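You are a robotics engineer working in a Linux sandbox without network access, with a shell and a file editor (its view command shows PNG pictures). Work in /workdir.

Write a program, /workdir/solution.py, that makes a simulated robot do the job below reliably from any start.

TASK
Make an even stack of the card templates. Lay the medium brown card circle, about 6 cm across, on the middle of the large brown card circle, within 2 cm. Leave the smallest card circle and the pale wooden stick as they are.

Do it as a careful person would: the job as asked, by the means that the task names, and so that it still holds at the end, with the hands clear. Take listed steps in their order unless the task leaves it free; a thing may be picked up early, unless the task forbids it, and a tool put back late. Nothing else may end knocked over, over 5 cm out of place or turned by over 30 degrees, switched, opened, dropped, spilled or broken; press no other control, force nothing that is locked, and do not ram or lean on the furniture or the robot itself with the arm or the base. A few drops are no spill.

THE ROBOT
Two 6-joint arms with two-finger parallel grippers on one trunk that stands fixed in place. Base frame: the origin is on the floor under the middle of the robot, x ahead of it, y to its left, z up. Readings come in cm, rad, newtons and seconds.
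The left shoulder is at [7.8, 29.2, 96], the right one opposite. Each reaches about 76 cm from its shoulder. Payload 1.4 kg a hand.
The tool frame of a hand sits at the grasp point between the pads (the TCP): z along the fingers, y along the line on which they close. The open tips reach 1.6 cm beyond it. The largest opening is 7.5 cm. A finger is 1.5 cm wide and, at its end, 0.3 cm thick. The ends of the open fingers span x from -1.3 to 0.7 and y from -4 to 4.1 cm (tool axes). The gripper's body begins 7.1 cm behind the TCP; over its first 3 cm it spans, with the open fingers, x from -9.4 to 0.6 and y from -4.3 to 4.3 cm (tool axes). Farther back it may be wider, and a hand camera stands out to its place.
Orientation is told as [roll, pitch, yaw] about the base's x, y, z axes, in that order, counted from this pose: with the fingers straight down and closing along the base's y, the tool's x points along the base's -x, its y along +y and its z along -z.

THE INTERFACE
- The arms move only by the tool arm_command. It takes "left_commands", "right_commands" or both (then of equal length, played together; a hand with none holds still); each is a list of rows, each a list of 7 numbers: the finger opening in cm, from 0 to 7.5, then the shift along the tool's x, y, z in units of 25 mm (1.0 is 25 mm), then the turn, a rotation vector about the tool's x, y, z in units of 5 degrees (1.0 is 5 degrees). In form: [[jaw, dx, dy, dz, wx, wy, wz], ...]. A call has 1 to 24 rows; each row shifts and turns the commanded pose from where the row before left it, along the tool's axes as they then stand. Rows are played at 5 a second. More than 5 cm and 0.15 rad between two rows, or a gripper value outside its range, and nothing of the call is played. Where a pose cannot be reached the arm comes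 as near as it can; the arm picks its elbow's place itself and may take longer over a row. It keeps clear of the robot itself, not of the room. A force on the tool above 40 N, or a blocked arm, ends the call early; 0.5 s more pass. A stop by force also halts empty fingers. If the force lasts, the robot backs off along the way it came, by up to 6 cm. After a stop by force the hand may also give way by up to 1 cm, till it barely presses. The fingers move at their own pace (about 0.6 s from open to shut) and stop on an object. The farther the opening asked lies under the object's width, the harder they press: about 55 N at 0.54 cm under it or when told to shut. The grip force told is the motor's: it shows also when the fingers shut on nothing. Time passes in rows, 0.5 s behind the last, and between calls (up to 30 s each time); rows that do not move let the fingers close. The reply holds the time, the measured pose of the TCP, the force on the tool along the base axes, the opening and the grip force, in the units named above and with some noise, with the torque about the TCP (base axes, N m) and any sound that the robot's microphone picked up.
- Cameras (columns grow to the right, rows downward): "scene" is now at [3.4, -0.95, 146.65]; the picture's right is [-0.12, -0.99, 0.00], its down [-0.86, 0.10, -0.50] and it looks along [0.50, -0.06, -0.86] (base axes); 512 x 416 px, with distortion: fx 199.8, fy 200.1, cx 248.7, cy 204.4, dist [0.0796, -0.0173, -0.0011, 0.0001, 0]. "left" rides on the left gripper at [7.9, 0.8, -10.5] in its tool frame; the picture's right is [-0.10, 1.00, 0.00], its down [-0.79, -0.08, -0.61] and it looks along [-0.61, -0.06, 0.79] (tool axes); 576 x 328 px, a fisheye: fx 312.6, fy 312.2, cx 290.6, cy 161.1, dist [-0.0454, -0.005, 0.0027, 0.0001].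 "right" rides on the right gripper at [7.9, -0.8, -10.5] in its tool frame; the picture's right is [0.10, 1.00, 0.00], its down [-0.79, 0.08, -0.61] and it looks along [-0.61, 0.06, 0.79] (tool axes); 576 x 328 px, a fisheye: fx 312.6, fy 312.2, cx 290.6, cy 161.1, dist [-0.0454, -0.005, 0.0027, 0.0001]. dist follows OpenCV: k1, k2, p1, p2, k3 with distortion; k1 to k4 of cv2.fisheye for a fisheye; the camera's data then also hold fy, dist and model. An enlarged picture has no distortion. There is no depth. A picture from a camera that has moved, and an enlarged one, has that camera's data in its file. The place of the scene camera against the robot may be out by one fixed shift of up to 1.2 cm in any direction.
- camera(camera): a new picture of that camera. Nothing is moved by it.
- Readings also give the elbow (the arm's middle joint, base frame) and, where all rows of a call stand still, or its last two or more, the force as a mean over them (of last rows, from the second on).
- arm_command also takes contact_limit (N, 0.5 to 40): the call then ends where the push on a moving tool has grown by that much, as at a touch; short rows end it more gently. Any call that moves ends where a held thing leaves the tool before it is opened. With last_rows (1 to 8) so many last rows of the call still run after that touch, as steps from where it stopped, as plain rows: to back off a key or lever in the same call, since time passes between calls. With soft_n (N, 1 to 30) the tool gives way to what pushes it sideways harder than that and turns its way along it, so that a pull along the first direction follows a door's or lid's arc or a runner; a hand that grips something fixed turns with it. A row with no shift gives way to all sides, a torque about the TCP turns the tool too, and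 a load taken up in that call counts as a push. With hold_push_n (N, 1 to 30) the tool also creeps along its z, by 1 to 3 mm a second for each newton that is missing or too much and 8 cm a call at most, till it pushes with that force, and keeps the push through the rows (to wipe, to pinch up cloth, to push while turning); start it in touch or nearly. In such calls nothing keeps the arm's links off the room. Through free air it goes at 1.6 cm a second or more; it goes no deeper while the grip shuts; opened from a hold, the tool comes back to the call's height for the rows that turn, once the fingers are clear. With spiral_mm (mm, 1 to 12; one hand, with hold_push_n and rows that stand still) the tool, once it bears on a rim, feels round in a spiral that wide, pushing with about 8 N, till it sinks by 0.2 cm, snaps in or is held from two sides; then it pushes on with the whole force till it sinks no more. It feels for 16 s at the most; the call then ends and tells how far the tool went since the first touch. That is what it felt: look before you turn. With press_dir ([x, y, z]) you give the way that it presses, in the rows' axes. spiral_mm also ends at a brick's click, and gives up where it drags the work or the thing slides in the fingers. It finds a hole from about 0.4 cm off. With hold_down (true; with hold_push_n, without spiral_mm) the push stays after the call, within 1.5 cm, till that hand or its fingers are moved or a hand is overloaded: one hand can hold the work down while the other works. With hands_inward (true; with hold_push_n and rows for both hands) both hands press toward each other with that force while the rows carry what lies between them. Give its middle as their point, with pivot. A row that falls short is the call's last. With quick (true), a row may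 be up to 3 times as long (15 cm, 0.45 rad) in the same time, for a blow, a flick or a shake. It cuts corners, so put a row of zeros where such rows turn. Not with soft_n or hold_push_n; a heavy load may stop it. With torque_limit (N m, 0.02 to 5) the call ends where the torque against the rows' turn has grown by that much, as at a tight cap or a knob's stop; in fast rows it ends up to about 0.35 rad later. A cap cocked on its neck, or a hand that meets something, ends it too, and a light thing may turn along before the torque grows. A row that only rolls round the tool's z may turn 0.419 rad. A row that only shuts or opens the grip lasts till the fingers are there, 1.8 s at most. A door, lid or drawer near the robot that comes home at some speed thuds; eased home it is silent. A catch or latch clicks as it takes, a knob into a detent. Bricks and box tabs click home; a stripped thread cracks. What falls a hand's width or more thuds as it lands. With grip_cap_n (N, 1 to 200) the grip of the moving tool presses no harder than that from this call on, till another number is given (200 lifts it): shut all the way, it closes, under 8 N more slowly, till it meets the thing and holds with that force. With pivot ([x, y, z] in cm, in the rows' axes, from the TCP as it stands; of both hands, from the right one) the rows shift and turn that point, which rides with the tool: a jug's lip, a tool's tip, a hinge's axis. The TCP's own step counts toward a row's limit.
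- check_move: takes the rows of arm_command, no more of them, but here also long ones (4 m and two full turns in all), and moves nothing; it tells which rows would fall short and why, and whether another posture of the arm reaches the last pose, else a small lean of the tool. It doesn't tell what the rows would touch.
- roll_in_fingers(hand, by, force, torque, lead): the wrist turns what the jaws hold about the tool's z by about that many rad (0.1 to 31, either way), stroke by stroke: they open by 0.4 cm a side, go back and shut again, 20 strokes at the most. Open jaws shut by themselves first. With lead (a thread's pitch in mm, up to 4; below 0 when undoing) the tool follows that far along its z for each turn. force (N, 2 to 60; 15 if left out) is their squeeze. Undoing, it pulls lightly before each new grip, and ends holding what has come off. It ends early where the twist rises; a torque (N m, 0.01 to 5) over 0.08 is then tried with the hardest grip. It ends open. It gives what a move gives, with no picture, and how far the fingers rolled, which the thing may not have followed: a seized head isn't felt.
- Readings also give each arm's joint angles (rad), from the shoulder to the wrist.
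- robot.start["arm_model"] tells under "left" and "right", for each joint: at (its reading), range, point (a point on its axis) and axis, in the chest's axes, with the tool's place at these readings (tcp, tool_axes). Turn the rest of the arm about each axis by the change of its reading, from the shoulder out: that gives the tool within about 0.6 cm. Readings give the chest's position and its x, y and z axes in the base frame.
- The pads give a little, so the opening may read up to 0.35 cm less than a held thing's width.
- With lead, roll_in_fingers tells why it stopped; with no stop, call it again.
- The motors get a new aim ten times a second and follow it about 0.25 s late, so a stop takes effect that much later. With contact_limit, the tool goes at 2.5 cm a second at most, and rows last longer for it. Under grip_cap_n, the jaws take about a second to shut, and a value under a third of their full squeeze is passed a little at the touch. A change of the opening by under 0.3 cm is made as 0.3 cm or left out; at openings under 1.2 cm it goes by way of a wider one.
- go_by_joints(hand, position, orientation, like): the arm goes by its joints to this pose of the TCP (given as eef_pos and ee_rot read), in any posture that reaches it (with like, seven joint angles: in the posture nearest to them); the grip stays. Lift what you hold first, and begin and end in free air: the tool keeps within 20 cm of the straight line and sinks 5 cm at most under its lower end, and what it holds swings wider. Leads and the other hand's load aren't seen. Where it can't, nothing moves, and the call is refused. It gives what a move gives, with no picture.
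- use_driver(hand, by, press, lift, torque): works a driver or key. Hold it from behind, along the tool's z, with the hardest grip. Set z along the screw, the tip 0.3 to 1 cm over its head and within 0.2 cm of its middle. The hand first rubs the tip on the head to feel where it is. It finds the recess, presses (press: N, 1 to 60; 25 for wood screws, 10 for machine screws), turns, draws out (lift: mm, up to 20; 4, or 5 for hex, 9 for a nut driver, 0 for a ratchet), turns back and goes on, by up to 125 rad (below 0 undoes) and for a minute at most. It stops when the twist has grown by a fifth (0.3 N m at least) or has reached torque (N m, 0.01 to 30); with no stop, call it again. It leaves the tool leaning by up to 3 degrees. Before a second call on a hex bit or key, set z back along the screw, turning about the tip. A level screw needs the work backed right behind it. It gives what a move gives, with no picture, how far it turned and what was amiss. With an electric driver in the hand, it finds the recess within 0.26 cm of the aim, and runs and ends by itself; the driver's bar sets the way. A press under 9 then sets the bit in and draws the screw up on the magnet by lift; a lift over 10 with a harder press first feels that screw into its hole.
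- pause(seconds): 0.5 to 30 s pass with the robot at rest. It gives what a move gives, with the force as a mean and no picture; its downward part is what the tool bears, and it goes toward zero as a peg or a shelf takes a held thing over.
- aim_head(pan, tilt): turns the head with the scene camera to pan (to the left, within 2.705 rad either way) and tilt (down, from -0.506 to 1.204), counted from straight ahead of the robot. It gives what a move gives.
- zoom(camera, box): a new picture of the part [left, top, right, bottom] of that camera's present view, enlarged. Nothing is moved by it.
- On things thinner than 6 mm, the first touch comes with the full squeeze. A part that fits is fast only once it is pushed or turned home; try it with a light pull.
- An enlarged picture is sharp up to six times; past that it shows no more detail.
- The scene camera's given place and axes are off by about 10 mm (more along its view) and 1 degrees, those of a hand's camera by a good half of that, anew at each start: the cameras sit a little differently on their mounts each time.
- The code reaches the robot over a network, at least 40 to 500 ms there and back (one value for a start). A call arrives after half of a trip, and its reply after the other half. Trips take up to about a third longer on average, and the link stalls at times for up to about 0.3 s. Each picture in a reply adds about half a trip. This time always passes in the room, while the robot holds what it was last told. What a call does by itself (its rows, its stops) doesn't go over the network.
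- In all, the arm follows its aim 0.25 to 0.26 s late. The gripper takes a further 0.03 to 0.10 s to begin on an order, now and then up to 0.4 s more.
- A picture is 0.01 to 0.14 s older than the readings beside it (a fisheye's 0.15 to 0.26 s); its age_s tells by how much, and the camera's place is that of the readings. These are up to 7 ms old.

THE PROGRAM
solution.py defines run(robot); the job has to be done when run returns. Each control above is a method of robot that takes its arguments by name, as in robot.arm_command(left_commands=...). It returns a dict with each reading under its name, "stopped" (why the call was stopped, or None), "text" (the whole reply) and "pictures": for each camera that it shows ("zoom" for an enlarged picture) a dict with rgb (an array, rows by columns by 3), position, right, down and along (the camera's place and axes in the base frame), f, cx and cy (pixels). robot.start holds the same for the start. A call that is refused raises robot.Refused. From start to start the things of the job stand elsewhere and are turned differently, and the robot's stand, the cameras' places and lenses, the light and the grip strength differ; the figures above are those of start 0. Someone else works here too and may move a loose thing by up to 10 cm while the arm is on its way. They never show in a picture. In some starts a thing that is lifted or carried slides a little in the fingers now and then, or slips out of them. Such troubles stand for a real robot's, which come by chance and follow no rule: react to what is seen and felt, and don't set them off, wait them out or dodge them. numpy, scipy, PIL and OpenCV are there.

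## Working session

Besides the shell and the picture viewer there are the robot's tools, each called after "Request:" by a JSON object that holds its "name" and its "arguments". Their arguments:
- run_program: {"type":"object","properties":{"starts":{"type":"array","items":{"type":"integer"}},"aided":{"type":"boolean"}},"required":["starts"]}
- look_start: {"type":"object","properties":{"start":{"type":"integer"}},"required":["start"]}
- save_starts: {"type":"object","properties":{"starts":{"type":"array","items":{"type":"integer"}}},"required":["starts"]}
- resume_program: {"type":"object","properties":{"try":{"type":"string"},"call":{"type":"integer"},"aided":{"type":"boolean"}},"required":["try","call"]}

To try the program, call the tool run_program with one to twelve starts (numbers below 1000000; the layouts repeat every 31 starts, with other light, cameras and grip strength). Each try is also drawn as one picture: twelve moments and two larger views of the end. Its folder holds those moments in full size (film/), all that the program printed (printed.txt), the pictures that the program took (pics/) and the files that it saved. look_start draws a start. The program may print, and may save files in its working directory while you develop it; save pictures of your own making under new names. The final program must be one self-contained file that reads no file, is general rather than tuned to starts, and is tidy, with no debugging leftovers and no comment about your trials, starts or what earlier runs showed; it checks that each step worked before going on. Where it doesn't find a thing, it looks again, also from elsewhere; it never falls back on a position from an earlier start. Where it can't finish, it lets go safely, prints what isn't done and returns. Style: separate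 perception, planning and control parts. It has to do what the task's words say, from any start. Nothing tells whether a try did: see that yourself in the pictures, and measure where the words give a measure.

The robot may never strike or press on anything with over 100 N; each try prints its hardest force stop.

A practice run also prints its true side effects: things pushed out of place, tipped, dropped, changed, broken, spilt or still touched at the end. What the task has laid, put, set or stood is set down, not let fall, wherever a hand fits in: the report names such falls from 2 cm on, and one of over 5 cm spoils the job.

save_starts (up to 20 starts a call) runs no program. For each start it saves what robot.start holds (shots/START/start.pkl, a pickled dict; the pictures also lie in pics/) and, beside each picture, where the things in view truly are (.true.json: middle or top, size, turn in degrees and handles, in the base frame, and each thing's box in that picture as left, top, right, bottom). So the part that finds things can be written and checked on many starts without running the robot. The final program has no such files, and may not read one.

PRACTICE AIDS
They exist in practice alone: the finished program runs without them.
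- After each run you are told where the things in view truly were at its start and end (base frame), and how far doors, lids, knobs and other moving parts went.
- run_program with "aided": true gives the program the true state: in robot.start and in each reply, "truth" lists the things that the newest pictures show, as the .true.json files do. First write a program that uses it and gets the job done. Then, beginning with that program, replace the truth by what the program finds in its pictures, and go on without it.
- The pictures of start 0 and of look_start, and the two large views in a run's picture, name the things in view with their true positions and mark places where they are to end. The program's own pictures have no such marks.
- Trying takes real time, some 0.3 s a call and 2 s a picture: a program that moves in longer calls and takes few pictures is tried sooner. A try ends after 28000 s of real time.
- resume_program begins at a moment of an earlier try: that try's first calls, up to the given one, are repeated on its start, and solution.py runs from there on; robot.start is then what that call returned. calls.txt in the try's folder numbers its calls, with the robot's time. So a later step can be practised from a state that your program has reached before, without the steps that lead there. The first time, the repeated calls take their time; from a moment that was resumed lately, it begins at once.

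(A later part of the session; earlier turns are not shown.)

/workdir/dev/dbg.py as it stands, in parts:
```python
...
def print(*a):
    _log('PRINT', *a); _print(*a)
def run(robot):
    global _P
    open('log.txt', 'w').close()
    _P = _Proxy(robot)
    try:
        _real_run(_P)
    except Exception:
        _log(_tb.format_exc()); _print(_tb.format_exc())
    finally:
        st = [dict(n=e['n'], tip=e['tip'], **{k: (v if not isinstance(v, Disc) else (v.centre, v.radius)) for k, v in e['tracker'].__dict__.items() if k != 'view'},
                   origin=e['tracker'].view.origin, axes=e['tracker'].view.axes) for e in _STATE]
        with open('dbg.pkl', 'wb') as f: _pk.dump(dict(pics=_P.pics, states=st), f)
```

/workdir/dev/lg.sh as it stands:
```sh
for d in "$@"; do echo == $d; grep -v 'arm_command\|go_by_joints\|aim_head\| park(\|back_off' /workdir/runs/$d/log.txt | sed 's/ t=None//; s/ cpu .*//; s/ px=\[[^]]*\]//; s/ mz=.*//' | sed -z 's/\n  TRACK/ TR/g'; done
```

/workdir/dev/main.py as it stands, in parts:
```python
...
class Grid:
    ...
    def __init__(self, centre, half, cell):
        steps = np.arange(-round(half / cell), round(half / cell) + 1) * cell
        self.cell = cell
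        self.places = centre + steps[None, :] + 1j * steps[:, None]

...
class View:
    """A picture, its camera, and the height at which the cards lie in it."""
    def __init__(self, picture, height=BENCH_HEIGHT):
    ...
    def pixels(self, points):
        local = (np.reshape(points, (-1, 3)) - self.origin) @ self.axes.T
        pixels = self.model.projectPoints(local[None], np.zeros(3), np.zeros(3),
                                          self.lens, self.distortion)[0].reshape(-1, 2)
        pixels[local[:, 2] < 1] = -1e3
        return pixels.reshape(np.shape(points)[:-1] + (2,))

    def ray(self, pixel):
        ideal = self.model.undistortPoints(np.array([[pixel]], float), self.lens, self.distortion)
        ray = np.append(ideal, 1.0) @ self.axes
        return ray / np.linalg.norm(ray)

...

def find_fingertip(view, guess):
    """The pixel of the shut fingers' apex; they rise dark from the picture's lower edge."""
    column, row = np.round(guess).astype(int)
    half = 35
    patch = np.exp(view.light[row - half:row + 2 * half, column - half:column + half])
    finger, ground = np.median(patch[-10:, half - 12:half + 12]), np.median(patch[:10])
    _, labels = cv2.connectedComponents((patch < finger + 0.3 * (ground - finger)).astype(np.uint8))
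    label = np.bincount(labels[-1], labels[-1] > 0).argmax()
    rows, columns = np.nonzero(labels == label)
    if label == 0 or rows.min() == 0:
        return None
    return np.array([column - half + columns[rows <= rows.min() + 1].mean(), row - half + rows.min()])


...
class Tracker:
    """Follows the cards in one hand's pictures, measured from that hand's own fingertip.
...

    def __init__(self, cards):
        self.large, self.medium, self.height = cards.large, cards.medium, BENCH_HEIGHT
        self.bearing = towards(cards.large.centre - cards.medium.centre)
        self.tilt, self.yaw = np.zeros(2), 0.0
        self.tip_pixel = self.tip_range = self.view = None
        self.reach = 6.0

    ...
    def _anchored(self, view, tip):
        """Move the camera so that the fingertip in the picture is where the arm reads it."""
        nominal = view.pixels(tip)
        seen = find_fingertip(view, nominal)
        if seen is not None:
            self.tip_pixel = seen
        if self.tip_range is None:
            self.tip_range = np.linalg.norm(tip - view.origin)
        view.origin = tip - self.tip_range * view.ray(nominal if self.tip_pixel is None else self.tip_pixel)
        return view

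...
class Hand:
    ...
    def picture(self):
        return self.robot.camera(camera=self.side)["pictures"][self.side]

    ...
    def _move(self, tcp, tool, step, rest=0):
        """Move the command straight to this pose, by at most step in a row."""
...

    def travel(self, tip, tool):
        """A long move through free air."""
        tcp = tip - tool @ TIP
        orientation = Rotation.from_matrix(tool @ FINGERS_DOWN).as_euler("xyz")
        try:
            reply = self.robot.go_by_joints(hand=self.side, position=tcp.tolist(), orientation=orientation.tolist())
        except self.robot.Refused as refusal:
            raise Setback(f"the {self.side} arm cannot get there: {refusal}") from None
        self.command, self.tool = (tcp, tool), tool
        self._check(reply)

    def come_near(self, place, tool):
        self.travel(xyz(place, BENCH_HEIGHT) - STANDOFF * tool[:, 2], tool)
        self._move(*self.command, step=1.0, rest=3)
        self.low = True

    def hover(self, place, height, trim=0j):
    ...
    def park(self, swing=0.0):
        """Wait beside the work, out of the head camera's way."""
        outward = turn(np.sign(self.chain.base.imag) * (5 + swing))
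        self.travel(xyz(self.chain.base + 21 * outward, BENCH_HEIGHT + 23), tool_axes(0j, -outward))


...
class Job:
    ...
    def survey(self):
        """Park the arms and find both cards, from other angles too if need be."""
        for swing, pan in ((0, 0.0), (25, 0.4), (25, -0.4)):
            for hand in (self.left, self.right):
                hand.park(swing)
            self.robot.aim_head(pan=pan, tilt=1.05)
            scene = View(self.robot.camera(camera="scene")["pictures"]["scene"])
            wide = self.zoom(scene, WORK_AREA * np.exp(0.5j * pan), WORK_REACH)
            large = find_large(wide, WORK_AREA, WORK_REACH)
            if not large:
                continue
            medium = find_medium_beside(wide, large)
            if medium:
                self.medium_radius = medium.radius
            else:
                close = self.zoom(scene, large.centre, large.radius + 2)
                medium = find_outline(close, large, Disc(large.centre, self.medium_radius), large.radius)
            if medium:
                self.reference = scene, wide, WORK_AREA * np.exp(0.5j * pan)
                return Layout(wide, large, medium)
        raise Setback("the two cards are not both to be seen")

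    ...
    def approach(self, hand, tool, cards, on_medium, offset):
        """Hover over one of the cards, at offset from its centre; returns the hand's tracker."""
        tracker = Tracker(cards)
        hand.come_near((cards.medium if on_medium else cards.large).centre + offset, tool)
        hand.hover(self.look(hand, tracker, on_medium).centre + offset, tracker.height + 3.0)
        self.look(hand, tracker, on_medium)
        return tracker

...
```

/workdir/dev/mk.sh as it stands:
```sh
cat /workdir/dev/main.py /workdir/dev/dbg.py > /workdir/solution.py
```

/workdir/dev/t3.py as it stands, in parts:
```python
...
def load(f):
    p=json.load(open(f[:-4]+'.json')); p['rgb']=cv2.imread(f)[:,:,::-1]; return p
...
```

View /workdir/runs/027_start3/film.png

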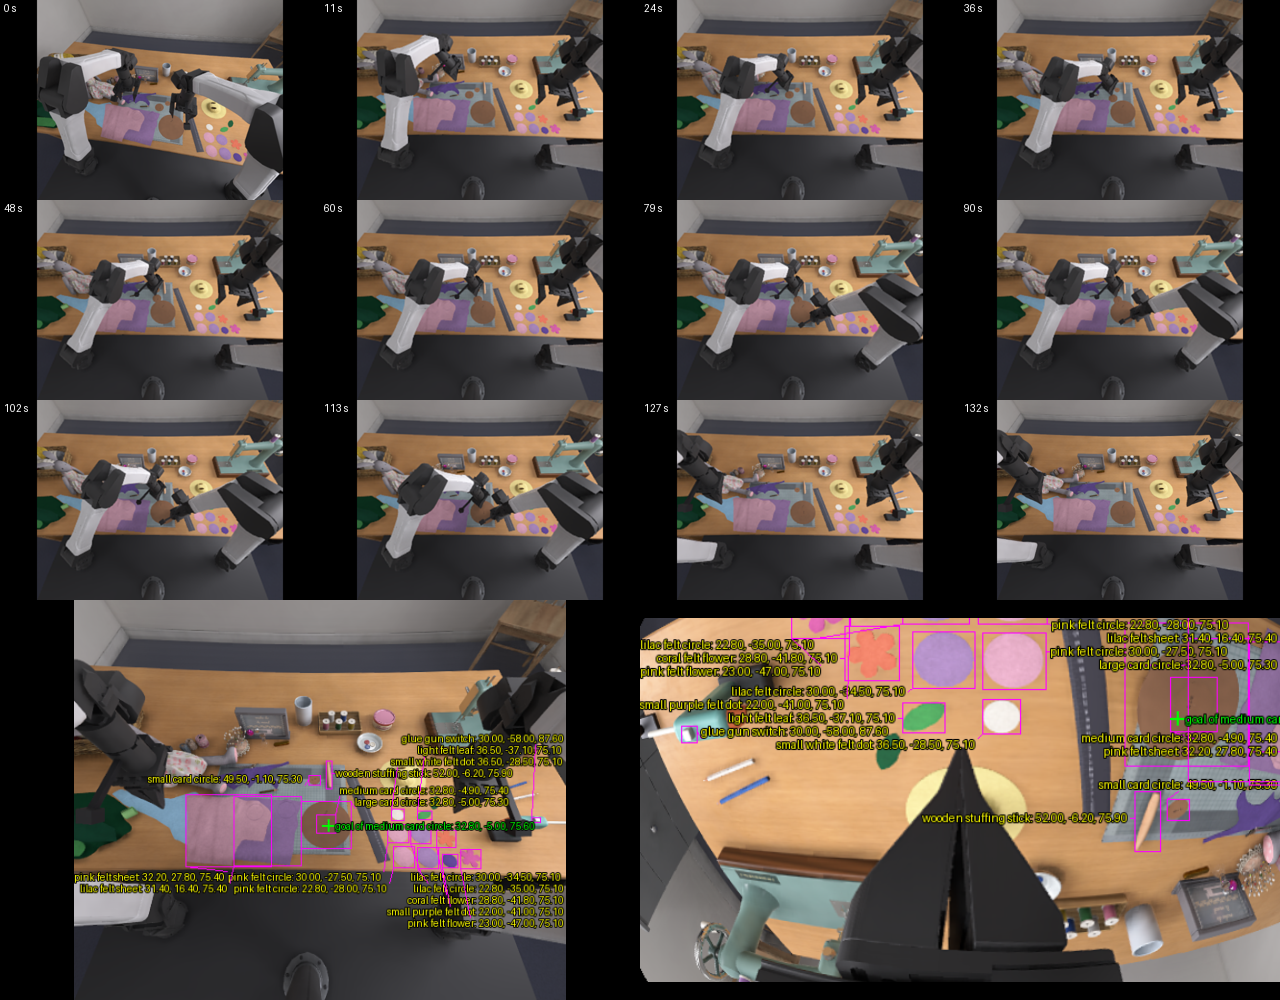

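```bash
cd /workdir; grep TRACK runs/027_start12/log.txt | cut -c1-190; cat dev/pv.py; python dev/pv.py runs/027_start12 v0.png 20 33 44 48 81 84
```

```text
  TRACK L=(32.51,-0.12) M-L=(12.62,9.50) |15.80| tip-M=(4.90,6.24) |7.94| h=75.96 tilt=[ 1.65 -2.09] yaw=-2.6 range=14.33 px=[303. 114.] sup=[0.65 0.8 ] cpu 0.1
  TRACK L=(32.52,-0.06) M-L=(12.61,9.43) |15.75| tip-M=(2.01,1.24) |2.36| h=76.09 tilt=[ 1.59 -2.28] yaw=-2.6 range=14.33 px=[302.67 114.  ] sup=[0.74 1.  ] cpu 0.0
  TRACK L=(32.66,-0.89) M-L=(12.58,9.45) |15.74| tip-M=(1.67,2.33) |2.87| h=75.66 tilt=[ 1.34 -2.53] yaw=-2.6 range=13.44 px=[312.22 109.  ] sup=[0.67 0.85] cpu 0.0
  TRACK L=(32.69,-0.86) M-L=(12.50,9.37) |15.62| tip-M=(2.32,1.37) |2.70| h=75.71 tilt=[ 1.37 -2.65] yaw=-2.6 range=13.34 px=[315.5 108. ] sup=[0.59 0.93] cpu 0.0
  TRACK L=(32.64,-0.35) M-L=(11.39,7.84) |13.82| tip-M=(2.29,0.86) |2.45| h=75.71 tilt=[ 1.37 -2.91] yaw=-2.6 range=13.71 px=[304.2 113. ] sup=[0.57 0.92] cpu 0.0
  TRACK L=(32.61,-0.44) M-L=(10.20,6.46) |12.07| tip-M=(2.18,0.74) |2.30| h=75.77 tilt=[ 1.51 -2.64] yaw=-2.6 range=13.70 px=[304. 113.] sup=[0.58 0.93] cpu 0.0
  TRACK L=(32.48,-0.82) M-L=(10.00,6.33) |11.83| tip-M=(2.34,1.05) |2.57| h=75.75 tilt=[ 1.48 -2.66] yaw=-2.6 range=13.46 px=[312. 110.] sup=[0.57 0.92] cpu 0.0
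  TRACK L=(32.38,-1.48) M-L=(10.11,3.65) |10.75| tip-M=(2.26,1.69) |2.83| h=75.57 tilt=[ 1.75 -2.51] yaw=-2.6 range=13.14 px=[318.67 104.  ] sup=[0.45 0.75] cpu 0.0
  TRACK L=(32.47,-0.43) M-L=(8.92,3.23) |9.49| tip-M=(2.21,0.74) |2.33| h=75.74 tilt=[ 1.37 -2.69] yaw=-2.6 range=13.64 px=[304. 113.] sup=[0.43 0.62] cpu 0.1
  TRACK L=(32.56,-0.22) M-L=(8.92,3.23) |9.49| tip-M=(-13.92,-12.02) |18.39| h=75.43 tilt=[ 0.71 -2.93] yaw=0.0 range=14.35 px=[285.82 151.  ] sup=[0.41] cpu 0.1
  TRACK L=(32.55,-0.20) M-L=(8.92,3.23) |9.49| tip-M=(-11.90,-8.49) |14.62| h=75.54 tilt=[ 1.3 -2.8] yaw=0.0 range=14.35 px=[285.82 152.  ] sup=[0.54] cpu 0.0
  TRACK L=(32.87,-0.44) M-L=(8.92,3.23) |9.49| tip-M=(-12.57,-8.78) |15.34| h=75.03 tilt=[ 1.16 -2.55] yaw=0.0 range=13.79 px=[285.82 151.  ] sup=[0.53] cpu 0.0
  TRACK L=(32.69,-1.36) M-L=(8.57,3.20) |9.14| tip-M=(2.34,1.70) |2.89| h=75.74 tilt=[ 1.51 -2.54] yaw=-2.6 range=13.10 px=[320.2 104. ] sup=[0.46 0.61] cpu 0.1
  TRACK L=(32.35,-1.59) M-L=(6.73,2.33) |7.13| tip-M=(2.53,1.96) |3.20| h=75.81 tilt=[ 1.55 -3.38] yaw=-2.6 range=13.34 px=[321.5 101. ] sup=[0.47] cpu 0.0
  TRACK L=(32.78,0.87) M-L=(6.76,2.48) |7.20| tip-M=(5.96,4.90) |7.72| h=75.17 tilt=[ 3.12 -2.3 ] yaw=0.0 range=14.32 px=None sup=[0.35] cpu 0.0
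  TRACK L=(32.76,-0.65) M-L=(6.61,2.68) |7.13| tip-M=(1.89,1.84) |2.63| h=75.99 tilt=[ 1.42 -3.55] yaw=0.0 range=14.32 px=[302.5 114. ] sup=[0.47] cpu 0.0
  TRACK L=(32.70,-1.92) M-L=(6.46,2.63) |6.98| tip-M=(1.98,2.08) |2.88| h=75.82 tilt=[ 1.31 -3.68] yaw=0.0 range=13.46 px=[322.83 102.  ] sup=[0.44] cpu 0.0
  TRACK L=(32.62,-1.86) M-L=(6.28,2.65) |6.82| tip-M=(2.21,0.59) |2.28| h=75.88 tilt=[ 1.42 -3.9 ] yaw=0.0 range=13.51 px=[322.25 101.  ] sup=[0.42] cpu 0.0
  TRACK L=(32.42,-0.16) M-L=(6.28,2.65) |6.82| tip-M=(-12.17,-9.89) |15.68| h=75.50 tilt=[ 1.5  -2.75] yaw=0.0 range=14.33 px=[285.73 152.  ] sup=[0.47] cpu 0.0
  TRACK L=(32.51,-0.31) M-L=(6.28,2.65) |6.82| tip-M=(-10.92,-6.55) |12.73| h=75.51 tilt=[ 1.04 -2.63] yaw=0.0 range=14.33 px=[285.82 152.  ] sup=[0.61] cpu 0.0
  TRACK L=(32.98,-0.66) M-L=(6.28,2.65) |6.82| tip-M=(-11.68,-7.06) |13.65| h=75.06 tilt=[ 1.47 -3.04] yaw=0.0 range=13.58 px=[286.8 151. ] sup=[0.41] cpu 0.0
  TRACK L=(33.89,-0.42) M-L=(6.28,2.65) |6.82| tip-M=(-11.96,-7.34) |14.04| h=75.02 tilt=[ 2.76 -5.09] yaw=0.0 range=13.48 px=[286.5 151. ] sup=[0.38] cpu 0.0
  TRACK L=(34.16,-0.18) M-L=(6.28,2.65) |6.82| tip-M=(-10.46,-6.92) |12.54| h=75.04 tilt=[ 3.89 -5.75] yaw=0.0 range=13.65 px=[286.5 151. ] sup=[0.31] cpu 0.0
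  TRACK L=(32.67,-1.89) M-L=(6.27,2.65) |6.81| tip-M=(2.17,0.62) |2.25| h=75.88 tilt=[ 1.39 -4.14] yaw=0.0 range=13.55 px=[321.83 100.  ] sup=[0.38] cpu 0.0
  TRACK L=(32.31,-1.80) M-L=(2.93,1.41) |3.25| tip-M=(2.19,0.43) |2.23| h=75.97 tilt=[ 0.93 -3.75] yaw=0.0 range=13.28 px=[324.22 101.  ] sup=[0.45] cpu 0.0
  TRACK L=(32.20,-1.65) M-L=(0.46,-0.10) |0.47| tip-M=(1.95,0.40) |1.99| h=75.99 tilt=[ 0.92 -3.34] yaw=0.0 range=13.16 px=[321.8 100. ] sup=[0.45] cpu 0.0
  TRACK L=(32.07,-1.45) M-L=(0.10,-0.05) |0.11| tip-M=(2.10,0.25) |2.11| h=76.00 tilt=[ 0.84 -3.44] yaw=0.0 range=13.32 px=[322.14 104.  ] sup=[0.46] cpu 0.0
# usage: pv.py rundir out.png n1 n2 ...   draws the tracker's discs on the pictures of those calls
import sys, pickle, numpy as np, cv2
sys.path.insert(0,'/workdir/dev')
import main as m
d=pickle.load(open(sys.argv[1]+'/dbg.pkl','rb'))
pics=dict(d['pics']); st={s['n']:s for s in d['states']}
out=[]
for n in map(int,sys.argv[3:]):
    p=list(pics[n].values())[0]
    im=np.ascontiguousarray(p['rgb'][...,::-1]).copy()
    if n in st:
        s=st[n]; v=m.View(p,s['height']); v.origin=s['origin']; v.axes=s['axes']
        for (c,r),col in ((s['large'],(0,255,0)),(s['medium'],(255,255,0))):
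            for q in v.surface_pixels(c+r*m.SPOKES[::3]): cv2.circle(im,tuple(int(round(x)) for x in q),1,col,-1)
        if s['tip_pixel'] is not None: cv2.circle(im,tuple(int(x) for x in s['tip_pixel']),2,(0,0,255),-1)
    im=cv2.resize(im,(576,int(im.shape[0]*576/im.shape[1])))
    im=np.vstack([im,np.zeros((max(0,328-im.shape[0]),576,3),np.uint8)])
    cv2.putText(im,str(n),(5,20),0,0.7,(0,255,255),2); out.append(im)
H=max(o.shape[0] for o in out); out=[np.vstack([o,np.zeros((H-o.shape[0],576,3),np.uint8)]) for o in out]
if len(out)%2: out.append(out[0]*0)
cv2.imwrite(sys.argv[2],np.vstack([np.hstack(out[i:i+2]) for i in range(0,len(out),2)]))
```

View /workdir/v0.png

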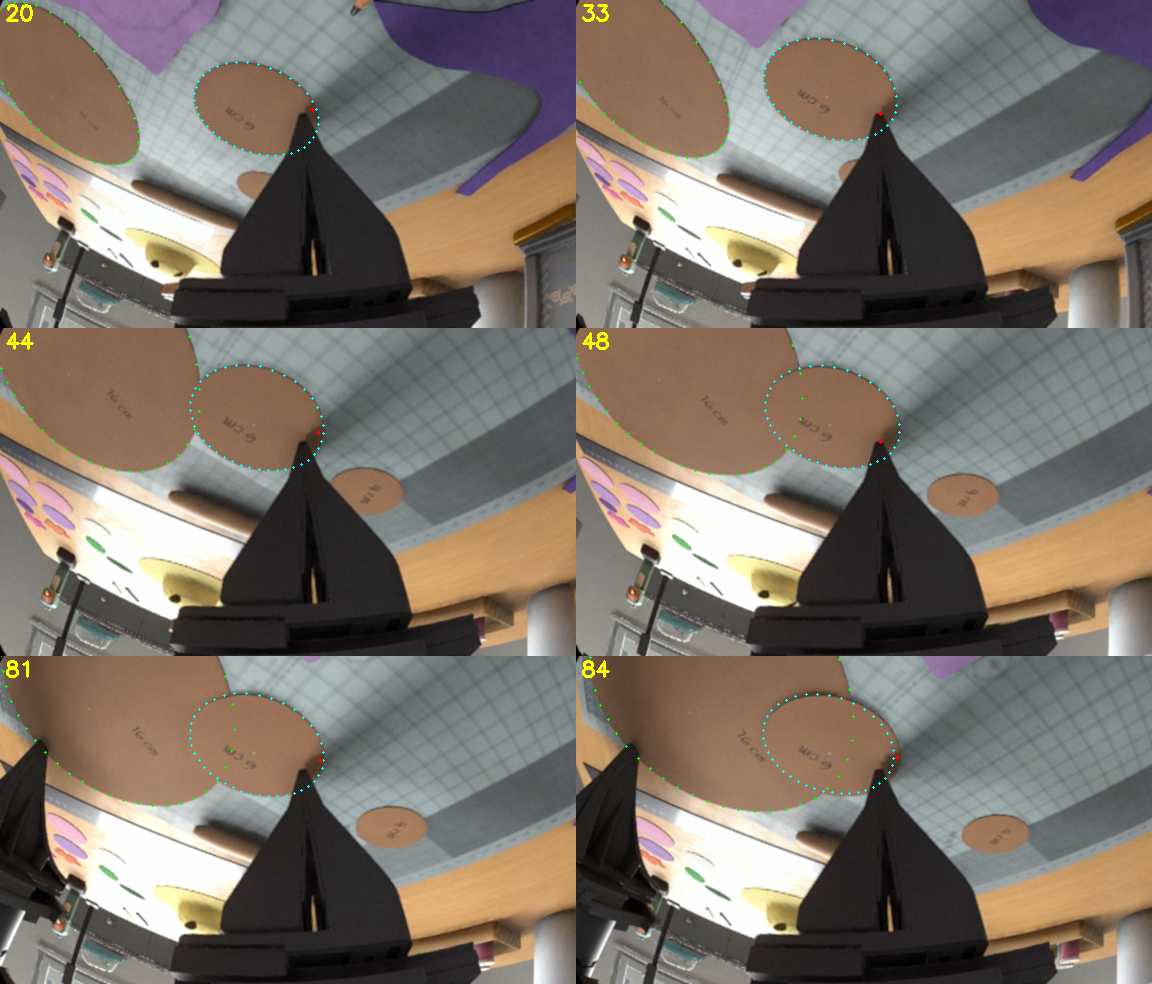

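```bash
cd /workdir; cat > dev/t13.py <<'E'
import sys,pickle,glob,numpy as np,cv2
sys.path.insert(0,'/workdir/dev'); import main as m
from main import *
np.set_printoptions(precision=1,suppress=True,linewidth=220)
def new(view, guess, share=0.3, w=0.3):
    column, row = np.round(guess).astype(int)
    half = 35
    window = np.s_[row - half:row + 2 * half, column - half:column + half]
    light, warmth = np.exp(view.light[window]), view.warmth[window]
    finger = np.s_[-10:, half - 12:half + 12]
    dark = light < 0.7 * np.median(light[finger]) + 0.3 * np.median(light[:10])
    neutral = abs(warmth - np.median(warmth[finger])) < w
    _, labels = cv2.connectedComponents((dark & neutral).astype(np.uint8))
    label = np.bincount(labels[-1], labels[-1] > 0).argmax()
    rows, columns = np.nonzero(labels == label)
    if label == 0 or rows.min() == 0:
        return None
    return np.array([column - half + columns[rows <= rows.min() + 1].mean(), row - half + rows.min()])
for f in sorted(glob.glob('runs/02[2-9]*/dbg.pkl')):
    d=pickle.load(open(f,'rb')); pics=dict(d['pics']); res={}
    for s in d['states']:
        (side,p),=pics[s['n']].items()
        v=View(p); g=v.pixels(s['tip'])
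        res.setdefault(side,[]).append((m.find_fingertip(v,g),new(v,g),g))
    for side,r in res.items():
        line=f"{f[5:-8]:12s} {side[0]} n={len(r):2d} nom={r[0][2]}"
        for k in (0,1):
            a=np.array([x[k] if x[k] is not None else [np.nan]*2 for x in r]); med=np.nanmedian(a,0); e=np.linalg.norm(a-med,axis=1)
            line+=f" | med={med} none={np.isnan(e).sum()} max={np.nanmax(e):.1f} >2:{(e>2).sum()}"
        print(line, e[:3])
E
python dev/t13.py
```

```text
022_start1   l n=11 nom=[292.2 132.2] | med=[295.3 128. ] none=0 max=1.2 >2:0 | med=[294.5 131. ] none=0 max=2.1 >2:2 [2.1 2.  1.1]
022_start1   r n= 3 nom=[290.7 133.1] | med=[290. 139.] none=0 max=1.0 >2:0 | med=[290. 140.] none=0 max=1.1 >2:0 [1.1 0.  0. ]
023_start0   l n=13 nom=[287.8 133. ] | med=[301.3 139. ] none=0 max=6.9 >2:1 | med=[302. 142.] none=0 max=6.9 >2:5 [2.1 6.9 0. ]
023_start0   r n= 3 nom=[290.2 133.8] | med=[293.5 130. ] none=0 max=1.5 >2:0 | med=[293.3 131. ] none=0 max=1.1 >2:0 [1.  0.  1.1]
023_start2   l n=12 nom=[289.2 131.7] | med=[297.8 126. ] none=0 max=7.5 >2:4 | med=[296.7 129. ] none=0 max=5.0 >2:4 [2.  1.1 0.1]
023_start2   r n= 3 nom=[290.  134.1] | med=[289.5 124. ] none=0 max=2.3 >2:1 | med=[289.7 125. ] none=0 max=1.0 >2:0 [0.2 0.1 1. ]
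023_start6   l n=11 nom=[288.6 134.8] | med=[287.8 129. ] none=0 max=1.1 >2:0 | med=[287.7 135. ] none=0 max=6.0 >2:5 [4.1 6.  0.4]
023_start6   r n= 3 nom=[291.1 132.2] | med=[298.5 117. ] none=0 max=1.0 >2:0 | med=[299. 118.] none=0 max=0.2 >2:0 [0.2 0.  0. ]
023_start7   l n=11 nom=[292.3 133.1] | med=[295. 135.] none=0 max=1.1 >2:0 | med=[295. 138.] none=0 max=2.1 >2:1 [1.  2.1 1. ]
023_start7   r n= 3 nom=[291.1 132. ] | med=[294.4 124. ] none=0 max=1.0 >2:0 | med=[294.8 125. ] none=0 max=1.0 >2:0 [1.  0.2 0. ]
024_start11  l n=12 nom=[292.3 135. ] | med=[286.2 124. ] none=0 max=1.2 >2:0 | med=[285.4 128. ] none=0 max=3.1 >2:2 [3.  3.1 0.6]
024_start11  r n= 3 nom=[289.4 131.9] | med=[294. 125.] none=0 max=0.2 >2:0 | med=[294.2 126. ] none=0 max=1.0 >2:0 [0.2 0.2 1. ]
024_start12  l n=40 nom=[289.1 132.4] | med=[313.1 105. ] none=1 max=58.4 >2:35 | med=[303.7 114.5] none=0 max=49.6 >2:8 [1.2 1.2 0.5]
024_start12  r n= 9 nom=[291.8 135.4] | med=[285.5 152. ] none=0 max=0.5 >2:0 | med=[286. 153.] none=0 max=0.0 >2:0 [0. 0. 0.]
024_start3   l n=31 nom=[290.  134.7] | med=[284.3 132. ] none=0 max=20.9 >2:20 | med=[283.8 134. ] none=0 max=20.8 >2:3 [0.3 1.2 1. ]
024_start3   r n= 9 nom=[291.1 132.1] | med=[288.5 117. ] none=0 max=1.0 >2:0 | med=[288.5 117. ] none=0 max=1.5 >2:0 [0.1 1.5 0.4]
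024_start4   l n=15 nom=[293.8 133.8] | med=[293.5 111. ] none=0 max=9.6 >2:1 | med=[293.5 113. ] none=0 max=11.3 >2:1 [1. 1. 1.]
024_start4   r n= 5 nom=[289.6 134.1] | med=[307. 134.] none=0 max=1.4 >2:0 | med=[307.4 134. ] none=0 max=1.0 >2:0 [0.1 1.  1. ]
024_start5   l n=32 nom=[291.8 134.8] | med=[282.  131.5] none=0 max=12.0 >2:1 | med=[282. 132.] none=0 max=3.2 >2:14 [0. 0. 2.]
024_start5   r n= 9 nom=[290.4 132.7] | med=[299.7 135. ] none=0 max=1.0 >2:0 | med=[299.7 135. ] none=0 max=1.0 >2:0 [0.  1.  0.2]
024_start8   l n=47 nom=[292.  131.4] | med=[305. 144.] none=0 max=18.7 >2:4 | med=[305. 146.] none=0 max=19.4 >2:10 [1.1 1.  3.2]
024_start8   r n= 8 nom=[290.1 135.2] | med=[292.8 136. ] none=0 max=0.2 >2:0 | med=[293. 137.] none=0 max=0.0 >2:0 [0. 0. 0.]
027_start12  l n=19 nom=[289.6 131.9] | med=[317.1 106. ] none=1 max=16.6 >2:18 | med=[304.3 115. ] none=1 max=5.2 >2:5 [1.7 1.9 1.1]
027_start12  r n= 8 nom=[289.1 133.3] | med=[285.8 151. ] none=0 max=1.0 >2:0 | med=[286.1 153. ] none=0 max=2.2 >2:2 [2.  0.1 1.1]
027_start3   l n=13 nom=[290.1 134.5] | med=[284.1 132. ] none=0 max=1.0 >2:0 | med=[283.7 135. ] none=0 max=2.0 >2:3 [2.  2.  0.5]
027_start3   r n= 4 nom=[292.1 134.3] | med=[288.5 117. ] none=0 max=1.0 >2:0 | med=[288.7 118. ] none=0 max=1.0 >2:0 [1.  0.  0.6]
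027_start5   l n=11 nom=[291.4 135.1] | med=[282.2 131. ] none=0 max=1.0 >2:0 | med=[282.7 136. ] none=0 max=4.1 >2:4 [4.1 4.1 2. ]
027_start5   r n= 3 nom=[292.8 134.5] | med=[299.8 135. ] none=0 max=1.0 >2:0 | med=[299.5 137. ] none=0 max=0.7 >2:0 [0.7 0.  0.7]
027_start8   l n=14 nom=[292.4 131. ] | med=[305.1 144. ] none=0 max=1.2 >2:0 | med=[304.9 146. ] none=0 max=2.9 >2:1 [1.1 1.  2.9]
027_start8   r n= 3 nom=[291.2 132.1] | med=[292.8 135. ] none=0 max=1.0 >2:0 | med=[292.7 136. ] none=0 max=1.0 >2:0 [1.  0.3 0.1]
```

```bash
cd /workdir; cat > dev/t13.py <<'E'
import sys,pickle,glob,numpy as np,cv2,types
sys.path.insert(0,'/workdir/dev'); import main as m
from main import *
np.set_printoptions(precision=1,suppress=True,linewidth=220)
for f in sorted(glob.glob('runs/02[2-9]*/dbg.pkl')):
    d=pickle.load(open(f,'rb')); pics=dict(d['pics']); res={}; best={}; last={}
    for s in d['states']:
        (side,p),=pics[s['n']].items()
        v=View(p); g=v.pixels(s['tip'])
        fresh = s['tip'][2]>81
        best[side]=v.light if fresh else np.maximum(best[side],v.light)
        res.setdefault(side,[]).append((m.find_fingertip(types.SimpleNamespace(light=best[side]),g),fresh))
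    for side,r in res.items():
        line=f"{f[5:-8]:12s} {side[0]} n={len(r):2d}"
        a=np.array([x[0] if x[0] is not None else [np.nan]*2 for x in r]); med=np.nanmedian(a,0); e=np.linalg.norm(a-med,axis=1); fr=np.array([x[1] for x in r])
        print(line+f" | med={med} first={e[fr]} later max={e[~fr].max():.1f}")
E
python dev/t13.py
```

```text
022_start1   l n=11 | med=[294.7 129. ] first=[0.] later max=0.0
022_start1   r n= 3 | med=[290.5 139. ] first=[0.] later max=0.0
023_start0   l n=13 | med=[301.2 140. ] first=[0.] later max=0.2
023_start0   r n= 3 | med=[293.3 130. ] first=[0.2] later max=0.0
023_start2   l n=12 | med=[296.5 128. ] first=[1.] later max=0.0
023_start2   r n= 3 | med=[289.8 124. ] first=[0.] later max=0.0
023_start6   l n=11 | med=[287.2 130. ] first=[0.] later max=0.0
023_start6   r n= 3 | med=[298.5 118. ] first=[0.3] later max=0.0
023_start7   l n=11 | med=[295. 136.] first=[0.] later max=0.0
023_start7   r n= 3 | med=[294.5 125. ] first=[0.] later max=0.0
024_start11  l n=12 | med=[286.2 125. ] first=[0.6] later max=0.3
024_start11  r n= 3 | med=[294. 125.] first=[0.] later max=0.0
024_start12  l n=40 | med=[302.5 114. ] first=[ 0.2 46.  47.8 46.6 47.4 48.3 46.5 47.7 47.7] later max=0.5Traceback (most recent call last):
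  File "/workdir/dev/t13.py", line 16, in <module>
    print(line+f" | med={med} first={e[fr]} later max={e[~fr].max():.1f}")
                                                       ~~~~~~~~~~^^
    return umr_maximum(a, axis, None, out, keepdims, initial, where)
ValueError: zero-size array to reduction operation maximum which has no identity
```

```bash
cd /workdir; python - <<'E'
p='dev/main.py'; s=open(p).read()
def rep(a,b,n=1):
    global s
    assert s.count(a)==n,(s.count(a),a)
    s=s.replace(a,b)
rep('''def find_fingertip(view, guess):''','''def find_fingertip(light, guess):''')
rep('''np.exp(view.light[row - half''','''np.exp(light[row - half''')
rep('''    def __init__(self, cards):
        self.large''','''    def __init__(self, cards, picture):
        self.brightest = View(picture).light        # only the fingers stay dark in all pictures
        self.large''')
rep('''        self.tip_pixel = self.tip_range = self.view = None''','''        self.tip_range = self.view = None''')
rep('''        nominal = view.pixels(tip)
        seen = find_fingertip(view, nominal)
        if seen is not None:
            self.tip_pixel = seen
''','''        self.brightest = np.maximum(self.brightest, view.light)
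        nominal = view.pixels(tip)
        seen = self.tip_pixel = find_fingertip(self.brightest, nominal)
''')
rep("view.ray(nominal if self.tip_pixel is None else self.tip_pixel)","view.ray(nominal if seen is None else seen)")
rep("tracker = Tracker(cards)","tracker = Tracker(cards, hand.picture())")
rep('''        self._move(*self.command, step=1.0, rest=3)
        self.low = True
''','''        self.low = True
''')
rep('''    def travel(self, tip, tool):''','''    def shut(self):
        self._move(*self.command, step=1.0, rest=4)

    def travel(self, tip, tool):''')
rep('''            for hand in (self.left, self.right):
                hand.park(swing)
''','''            for hand in (self.left, self.right):
                hand.park(swing)
                hand.shut()
''')
open(p,'w').write(s)
p='dev/dbg.py'; s=open(p).read()
s=s.replace("if k != 'view'}","if k not in ('view', 'brightest')}")
open(p,'w').write(s)
E
bash dev/lg.sh 027_start3 027_start8 | sed 's/ h=.*sup/ sup/' | grep -v "check_move\|-> False"| cut -c1-170; grep "land(" -A7 runs/027_start12/log.txt | cut -c1-110 | head -45
```

```text
== 027_start3
   [4] camera TRUE L=(33.00,-5.00) M-L=(12.50,9.30) |15.58|
   [5] zoom TRUE L=(33.00,-5.00) M-L=(12.50,9.30) |15.58|
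SURVEY L=(34.26,-4.25) r=8.35 M-L=(13.15,9.51) r=3.11
 stack(.)
   plan_route (11.64,7.92) (10.14,6.34) (9.98,3.39) (2.12,1.33)
   can_press left ['(49.54,6.58)', '(36.39,-2.93)'] z=[ 0.02 -0.44 -0.9 ] x=[-0.71  0.62 -0.33] -> True
 approach(left, ., ., True, (2.12,1.33))
left come_near((49.54,6.58), .)
   [9] camera TRUE L=(33.00,-5.00) M-L=(12.50,9.30) |15.58| TR L=(32.38,-5.95) M-L=(13.11,9.47) |16.17| tip-M=(3.77,8.38) |9.18| sup=[0.68 1.  ]
   [11] camera TRUE L=(33.00,-5.00) M-L=(12.50,9.30) |15.58| TR L=(32.45,-5.85) M-L=(13.05,9.39) |16.08| tip-M=(2.48,1.13) |2.72| sup=[0.67 1.  ]
   [12] zoom TRUE L=(33.00,-5.00) M-L=(12.50,9.30) |15.58|
   has_changed False
 set_down(left, ., True, (2.12,1.33), 0.25)
left land((47.63,4.87), 75.81, 3.00)
   [20] camera TRUE L=(33.00,-5.00) M-L=(12.50,9.30) |15.58| TR L=(32.59,-5.83) M-L=(13.02,9.39) |16.05| tip-M=(2.03,1.36) |2.44| sup=[0.58 0.89]
 cross_rim(left, ., .)
left drag((-1.38,-1.47), 2.00)
   [23] camera TRUE L=(33.00,-5.00) M-L=(11.20,8.10) |13.82| TR L=(32.50,-5.96) M-L=(11.67,8.14) |14.23| tip-M=(2.09,1.25) |2.43| sup=[0.53 0.91]
left drag((-1.54,-1.80), 2.00)
   [26] camera TRUE L=(33.00,-5.00) M-L=(9.60,6.60) |11.65| TR L=(32.52,-6.02) M-L=(10.09,6.64) |12.07| tip-M=(2.20,1.11) |2.46| sup=[0.57 0.85]
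left drag((0.05,-0.30), 2.00)
   [28] camera TRUE L=(33.00,-5.00) M-L=(9.60,6.40) |11.54| TR L=(32.54,-6.00) M-L=(10.03,6.43) |11.92| tip-M=(2.23,1.04) |2.46| sup=[0.6  0.86]
left press(10.00)
left drag((-0.05,-3.04), 1.50)
   [34] camera TRUE L=(33.00,-5.00) M-L=(9.60,3.90) |10.36| TR L=(32.57,-6.13) M-L=(10.04,3.82) |10.75| tip-M=(2.19,1.17) |2.49| sup=[0.43 0.71]
left press(3.00)
 slide_to_middle(left, right, .)
left drag((-1.21,-0.46), 2.00)
   [38] camera TRUE L=(33.00,-5.00) M-L=(8.70,3.40) |9.34| TR L=(32.52,-6.01) M-L=(9.09,3.34) |9.68| tip-M=(2.20,1.12) |2.47| sup=[0.46 0.65]
   holder_options 48 options
   can_press right ['(27.67,-10.10)'] z=[ 0.15  0.12 -0.98] x=[-0.46  0.89  0.04] -> True
 approach(right, ., ., False, (-4.85,-4.10))
right come_near((27.67,-10.10), .)
   [46] camera TRUE L=(33.00,-5.00) M-L=(8.60,3.40) |9.25| TR L=(32.61,-4.77) M-L=(9.09,3.34) |9.68| tip-M=(-15.61,-10.10) |18.59| sup=[0.45]
   [48] camera TRUE L=(33.00,-5.00) M-L=(8.60,3.40) |9.25| TR L=(32.58,-4.73) M-L=(9.09,3.34) |9.68| tip-M=(-13.59,-7.02) |15.30| sup=[0.48]
 set_down(right, ., False, (-4.85,-4.10), 0.70)
right land((27.73,-8.82), 75.91, 3.00)
   [56] camera TRUE L=(33.00,-5.00) M-L=(8.50,3.40) |9.15| TR L=(33.88,-5.17) M-L=(9.09,3.34) |9.68| tip-M=(-15.87,-7.61) |17.60| sup=[0.38]
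right lift()
right land((29.03,-9.27), 75.17, 3.00)
   [65] camera TRUE L=(33.00,-5.00) M-L=(8.40,3.40) |9.06| TR L=(32.98,-5.13) M-L=(9.09,3.34) |9.68| tip-M=(-13.19,-7.69) |15.27| sup=[0.44]
right press(6.00)
left drag(0, 2.00)
   [67] camera TRUE L=(32.90,-5.00) M-L=(8.50,3.40) |9.15| TR L=(32.85,-5.96) M-L=(8.74,3.29) |9.34| tip-M=(2.21,1.13) |2.48| sup=[0.44 0.61]
left drag((-2.05,-0.77), 2.00)
   [70] camera TRUE L=(32.90,-5.00) M-L=(7.00,2.60) |7.47|
   find_outline (39.64,-3.94) TR L=(32.49,-6.03) M-L=(7.00,2.40) |7.40| tip-M=(2.41,1.32) |2.75| sup=[0.47]
   find_outline (39.49,-3.63)
left drag((-3.31,-1.14), 1.30)
   [75] camera TRUE L=(32.90,-5.00) M-L=(3.80,1.50) |4.09|
   find_outline (36.42,-4.61) TR L=(32.40,-5.96) M-L=(4.00,1.39) |4.23| tip-M=(2.23,1.12) |2.50| sup=[0.59]
left drag((-3.30,-1.15), 1.30)
   [79] camera TRUE L=(32.90,-5.00) M-L=(0.50,0.30) |0.58|
   find_outline (33.05,-5.76) TR L=(32.45,-6.06) M-L=(0.60,0.31) |0.68| tip-M=(2.23,1.12) |2.50| sup=[0.6]
left drag((-0.60,-0.31), 1.30)
   [81] camera TRUE L=(32.90,-5.00) M-L=(0.00,0.10) |0.10|
   find_outline (32.58,-5.98) TR L=(32.48,-6.09) M-L=(0.11,0.09) |0.14| tip-M=(2.23,1.08) |2.48| sup=[0.62]
right lift(2.00)
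left lift(2.00)
   [91] camera TRUE L=(32.80,-5.00) M-L=(0.00,0.10) |0.10|
   [92] zoom TRUE L=(32.80,-5.00) M-L=(0.00,0.10) |0.10|
   [93] zoom TRUE L=(32.80,-5.00) M-L=(0.00,0.10) |0.10|
   find_outline (34.01,-4.04)
SURVEY L=(34.11,-4.24) r=8.35 M-L=(-0.10,0.20) r=3.11
PRINT The medium card lies 0.2 cm from the middle of the large one.
== 027_start8
   [4] camera TRUE L=(38.00,0.00) M-L=(12.50,9.30) |15.58|
   [5] zoom TRUE L=(38.00,0.00) M-L=(12.50,9.30) |15.58|
SURVEY L=(38.23,-1.44) r=8.20 M-L=(12.63,9.46) r=3.03
 stack(.)
   plan_route (11.29,7.84) (9.95,6.22) (9.80,3.27) (2.06,1.29)
   can_press left ['(52.92,9.30)', '(40.29,-0.15)'] z=[ 0.11 -0.43 -0.9 ] x=[-0.69  0.61 -0.37] -> True
 approach(left, ., ., True, (2.06,1.29))
left come_near((52.92,9.30), .)
   [9] camera TRUE L=(38.00,0.00) M-L=(12.50,9.30) |15.58| TR L=(38.74,-1.92) M-L=(12.69,9.51) |15.85| tip-M=(0.27,6.91) |6.92| sup=[0.68 1.  ]
   [11] camera TRUE L=(38.00,0.00) M-L=(12.50,9.30) |15.58| TR L=(38.69,-2.02) M-L=(12.64,9.48) |15.80| tip-M=(1.87,1.43) |2.35| sup=[0.74 1.  ]
   [12] zoom TRUE L=(38.00,0.00) M-L=(12.50,9.30) |15.58|
   has_changed False
 set_down(left, ., True, (2.06,1.29), 0.25)
left land((53.38,8.75), 74.58, 3.00)
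   [19] camera TRUE L=(38.00,0.00) M-L=(12.50,9.30) |15.58| TR L=(37.93,-0.69) M-L=(12.64,9.43) |15.77| tip-M=(2.93,0.02) |2.93| sup=[0.63 0.97]
left lift()
left land((52.62,10.03), 75.51, 3.00)
   [29] camera TRUE L=(38.00,0.00) M-L=(12.40,9.30) |15.50| TR L=(38.02,-0.70) M-L=(12.50,9.53) |15.72| tip-M=(1.88,1.19) |2.23| sup=[0.78 0.93]
 cross_rim(left, ., .)
left drag((-1.21,-1.70), 2.00)
   [33] camera TRUE L=(38.00,0.00) M-L=(11.50,7.70) |13.84| TR L=(37.87,-0.91) M-L=(11.60,7.94) |14.06| tip-M=(1.80,1.26) |2.20| sup=[0.77 0.93]
left drag((-1.65,-1.72), 2.00)
   [36] camera TRUE L=(38.00,0.00) M-L=(9.90,6.00) |11.58| TR L=(37.89,-0.94) M-L=(10.02,6.14) |11.75| tip-M=(1.79,1.27) |2.20| sup=[0.73 0.93]
left press(10.00)
left drag((-0.22,-2.87), 1.50)
   [41] camera TRUE L=(37.90,-0.10) M-L=(10.10,3.40) |10.66| TR L=(37.67,-1.26) M-L=(10.29,3.51) |10.87| tip-M=(1.48,1.65) |2.21| sup=[0.64 0.73]
left drag((-0.49,-0.24), 1.50)
   [44] camera TRUE L=(37.80,-0.10) M-L=(9.90,3.20) |10.40| TR L=(37.47,-1.16) M-L=(10.04,3.30) |10.56| tip-M=(1.56,1.53) |2.18| sup=[0.62 0.69]
left press(3.00)
 slide_to_middle(left, right, .)
left drag((-1.26,-0.42), 2.00)
   [48] camera TRUE L=(37.80,-0.10) M-L=(8.80,2.80) |9.23| TR L=(37.68,-1.02) M-L=(8.90,2.91) |9.36| tip-M=(1.49,1.55) |2.15| sup=[0.55 0.62]
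   holder_options 34 options
   can_press right ['(32.80,-4.85)'] z=[ 0.24  0.19 -0.95] x=[-0.47  0.88  0.06] -> True
 approach(right, ., ., False, (-4.88,-3.83))
right come_near((32.80,-4.85), .)
   [54] camera TRUE L=(37.80,-0.10) M-L=(8.80,2.80) |9.23| TR L=(37.50,0.78) M-L=(8.90,2.91) |9.36| tip-M=(-16.39,-10.79) |19.62| sup=[0.45]
   [56] camera TRUE L=(37.80,-0.10) M-L=(8.70,2.80) |9.14| TR L=(37.38,0.89) M-L=(8.90,2.91) |9.36| tip-M=(-13.94,-6.93) |15.57| sup=[0.53]
 set_down(right, ., False, (-4.88,-3.83), 0.70)
right land((32.50,-2.94), 75.78, 3.00)
   [63] camera TRUE L=(38.00,0.00) M-L=(8.40,2.70) |8.82| TR L=(37.29,1.14) M-L=(8.90,2.91) |9.36| tip-M=(-13.74,-6.98) |15.41| sup=[0.52]
right press(6.00)
left drag(0, 2.00)
   [65] camera TRUE L=(37.90,0.00) M-L=(8.50,2.70) |8.92| TR L=(38.09,-1.01) M-L=(8.54,2.83) |8.99| tip-M=(1.45,1.62) |2.17| sup=[0.53 0.61]
left drag((-1.95,-0.65), 2.00)
   [68] camera TRUE L=(37.90,0.00) M-L=(6.90,2.10) |7.21|
   find_outline (44.89,0.77) TR L=(37.72,-0.88) M-L=(6.96,1.97) |7.23| tip-M=(1.56,1.70) |2.31| sup=[0.54]
   find_outline (44.67,1.09)
left drag((-3.37,-0.95), 1.30)
   [72] camera TRUE L=(37.90,0.00) M-L=(3.70,1.10) |3.86|
   find_outline (41.46,0.25) TR L=(37.64,-0.84) M-L=(3.80,1.13) |3.96| tip-M=(1.59,1.51) |2.19| sup=[0.64]
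left drag((-3.35,-1.00), 1.30)
   [76] camera TRUE L=(37.90,0.00) M-L=(0.40,0.10) |0.41|
   find_outline (38.08,-0.73) TR L=(37.69,-0.83) M-L=(0.40,0.10) |0.41| tip-M=(1.54,1.51) |2.16| sup=[0.78]
left drag((-0.40,-0.10), 1.30)
   [79] camera TRUE L=(37.90,0.00) M-L=(-0.10,0.00) |0.10|
   find_outline (37.64,-0.80) TR L=(37.67,-0.82) M-L=(-0.02,0.01) |0.02| tip-M=(1.53,1.52) |2.16| sup=[0.85]
right lift(2.00)
left lift(2.00)
   [89] camera TRUE L=(37.80,0.00) M-L=(-0.10,0.10) |0.14|
   [90] zoom TRUE L=(37.80,0.00) M-L=(-0.10,0.10) |0.14|
   [91] zoom TRUE L=(37.80,0.00) M-L=(-0.10,0.10) |0.14|
   find_outline (37.86,-1.23)
SURVEY L=(38.06,-1.43) r=8.21 M-L=(-0.20,0.20) r=3.03
PRINT The medium card lies 0.3 cm from the middle of the large one.
left land((47.19,10.65), 76.09, 3.00)
   [13] arm_command t=14.9 l n=3 tip=[47.3  10.65 78.18] F=[-2.3, 1.6, 2.3] w=0.0
   [14] arm_command t=16.0 l n=2 tip=[47.21 10.69 77.53] F=[-0.8, 0.2, 1.3] w=0.0
   [15] arm_command t=17.2 l n=2 tip=[47.17 10.69 77.14] F=[0.6, 1.1, 1.5] w=0.0
   [16] arm_command t=18.4 l n=2 tip=[47.15 10.67 76.71] F=[-0.8, -0.5, 0.7] w=0.0
   [17] arm_command t=19.6 l n=2 tip=[47.24 10.62 76.42] F=[-0.1, -0.4, 1.7] w=0.0
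   [18] arm_command t=20.9 l n=3 tip=[46.92 10.93 75.71] F=[-1.1, 0.8, 2.6] w=0.0
   [19] arm_command t=22.3 l n=3 tip=[46.91 10.89 75.66] F=[-2.7, 2.4, 5.3] w=0.0
--
left land((47.29,9.84), 75.66, 3.00)
   [23] arm_command t=26.6 l n=2 tip=[47.38  9.68 77.58] F=[-7.8, 1.9, 0.1] w=0.0
   [24] arm_command t=27.8 l n=2 tip=[47.27  9.85 77.07] F=[0.3, 0.1, 1.2] w=0.0
   [25] arm_command t=28.9 l n=2 tip=[47.21  9.84 76.69] F=[0.5, 0.8, 2.4] w=0.0
   [26] arm_command t=30.1 l n=2 tip=[47.04  9.94 76.14] F=[-4.2, 2.3, 1.1] w=0.0
   [27] arm_command t=31.2 l n=2 tip=[47.51  9.8  75.93] F=[-3.9, 1.1, 1.8] w=0.0
   [28] arm_command t=32.8 l n=4 tip=[47.53  9.89 75.72] F=[4.4, -1.3, 3.7] w=0.0
   [29] arm_command t=34.0 l n=2 tip=[47.52  9.88 75.71] F=[4.5, -1.7, 3.5] w=0.0
--
right land((29.46,-5.54), 75.54, 3.00)
   [72] arm_command t=71.2 r n=2 tip=[29.35 -5.7  77.39] F=[0.2, -0.3, 2.0] w=0.0
   [73] arm_command t=72.3 r n=2 tip=[29.32 -5.64 76.72] F=[-0.8, -0.7, 1.4] w=0.0
   [74] arm_command t=73.5 r n=2 tip=[29.42 -5.63 76.34] F=[-1.8, -1.2, 1.1] w=0.0
   [75] arm_command t=74.7 r n=2 tip=[29.65 -5.44 76.11] F=[0.7, 0.4, 2.7] w=0.0
   [76] arm_command t=75.8 r n=2 tip=[29.35 -5.62 75.55] F=[-0.2, -0.5, 2.3] w=0.0
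   [77] arm_command t=77.4 r n=4 tip=[29.19 -6.01 75.06] F=[-1.1, 0.0, 4.2] w=0.0
   [78] arm_command t=78.5 r n=2 tip=[29.21 -5.98 75.03] F=[-2.5, -2.5, 8.5] w=0.0
--
left land((41.15,2.68), 75.99, 3.00)
   [103] arm_command t=107.4 l n=3 tip=[41.37  2.43 78.17] F=[-5.3, 2.9, 1.6] w=0.0
   [104] arm_command t=108.6 l n=2 tip=[41.04  2.82 77.51] F=[0.1, -0.2, 0.9] w=0.0
   [105] arm_command t=109.8 l n=2 tip=[40.95  2.76 76.88] F=[-4.7, 2.5, -0.1] w=0.0
   [106] arm_command t=110.9 l n=2 tip=[41.3   2.65 76.76] F=[-5.0, 2.1, 1.2] w=0.0
   [107] arm_command t=112.1 l n=2 tip=[41.11  2.7  76.13] F=[-0.1, -0.3, 2.2] w=0.0
   [108] arm_command t=113.4 l n=3 tip=[41.13  2.78 75.84] F=[-1.3, 1.2, 3.6] w=0.0
   [109] arm_command t=114.6 l n=2 tip=[41.15  2.8  75.82] F=[-3.7, 2.7, 3.7] w=0.0
--
left land((40.96,1.37), 75.82, 3.00)
   [113] arm_command t=118.9 l n=3 tip=[41.05  1.2  77.74] F=[-4.2, 3.1, 0.8] w=0.0
   [114] arm_command t=120.0 l n=2 tip=[40.92  1.44 77.16] F=[0.0, -0.5, 2.1] w=0.0
   [115] arm_command t=121.2 l n=2 tip=[40.77  1.45 76.68] F=[-3.9, 2.0, 1.3] w=0.0
   [116] arm_command t=122.3 l n=2 tip=[41.24  1.17 76.42] F=[3.7, -2.1, -0.4] w=0.0
   [117] arm_command t=123.5 l n=2 tip=[41.08  1.28 75.93] F=[5.0, -1.4, 1.4] w=0.0
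   [118] arm_command t=125.0 l n=4 tip=[41.1   1.38 75.88] F=[-0.4, 0.3, 4.9] w=0.0
   [119] camera t=None TRUE L=(32.70,-0.10) M-L=(6.70,2.50) |7.15| mz=75.5 lz=75.3
--
```

```bash
cd /workdir; python dev/pv.py runs/027_start12 v0.png 138 146 155 164; python dev/pv.py runs/027_start3 v1.png 48 56; python -c "
import cv2,numpy as np
cv2.imwrite('v0.png',np.vstack([cv2.imread('v0.png'),cv2.imread('v1.png')]))"; grep TRACK runs/027_start3/log.txt | cut -c1-190 | sed -n 9,13p
```

```text
  TRACK L=(32.61,-4.77) M-L=(9.09,3.34) |9.68| tip-M=(-15.61,-10.10) |18.59| h=75.54 tilt=[-1.11 -1.94] yaw=0.0 range=14.39 px=[288.5 118. ] sup=[0.45] cpu 0.1
  TRACK L=(32.58,-4.73) M-L=(9.09,3.34) |9.68| tip-M=(-13.59,-7.02) |15.30| h=75.91 tilt=[-0.48 -1.77] yaw=0.0 range=14.39 px=[288.25 117.  ] sup=[0.48] cpu 0.0
  TRACK L=(33.88,-5.17) M-L=(9.09,3.34) |9.68| tip-M=(-15.87,-7.61) |17.60| h=75.17 tilt=[-0.8  -4.13] yaw=0.0 range=13.25 px=[288.5 117. ] sup=[0.38] cpu 0.0
  TRACK L=(32.98,-5.13) M-L=(9.09,3.34) |9.68| tip-M=(-13.19,-7.69) |15.27| h=75.17 tilt=[-0.73 -1.84] yaw=0.0 range=13.44 px=[288.44 117.  ] sup=[0.44] cpu 0.0
  TRACK L=(32.85,-5.96) M-L=(8.74,3.29) |9.34| tip-M=(2.21,1.13) |2.48| h=76.03 tilt=[2.21 0.86] yaw=0.2 range=14.28 px=[284.12 132.  ] sup=[0.44 0.61] cpu 0.1
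```

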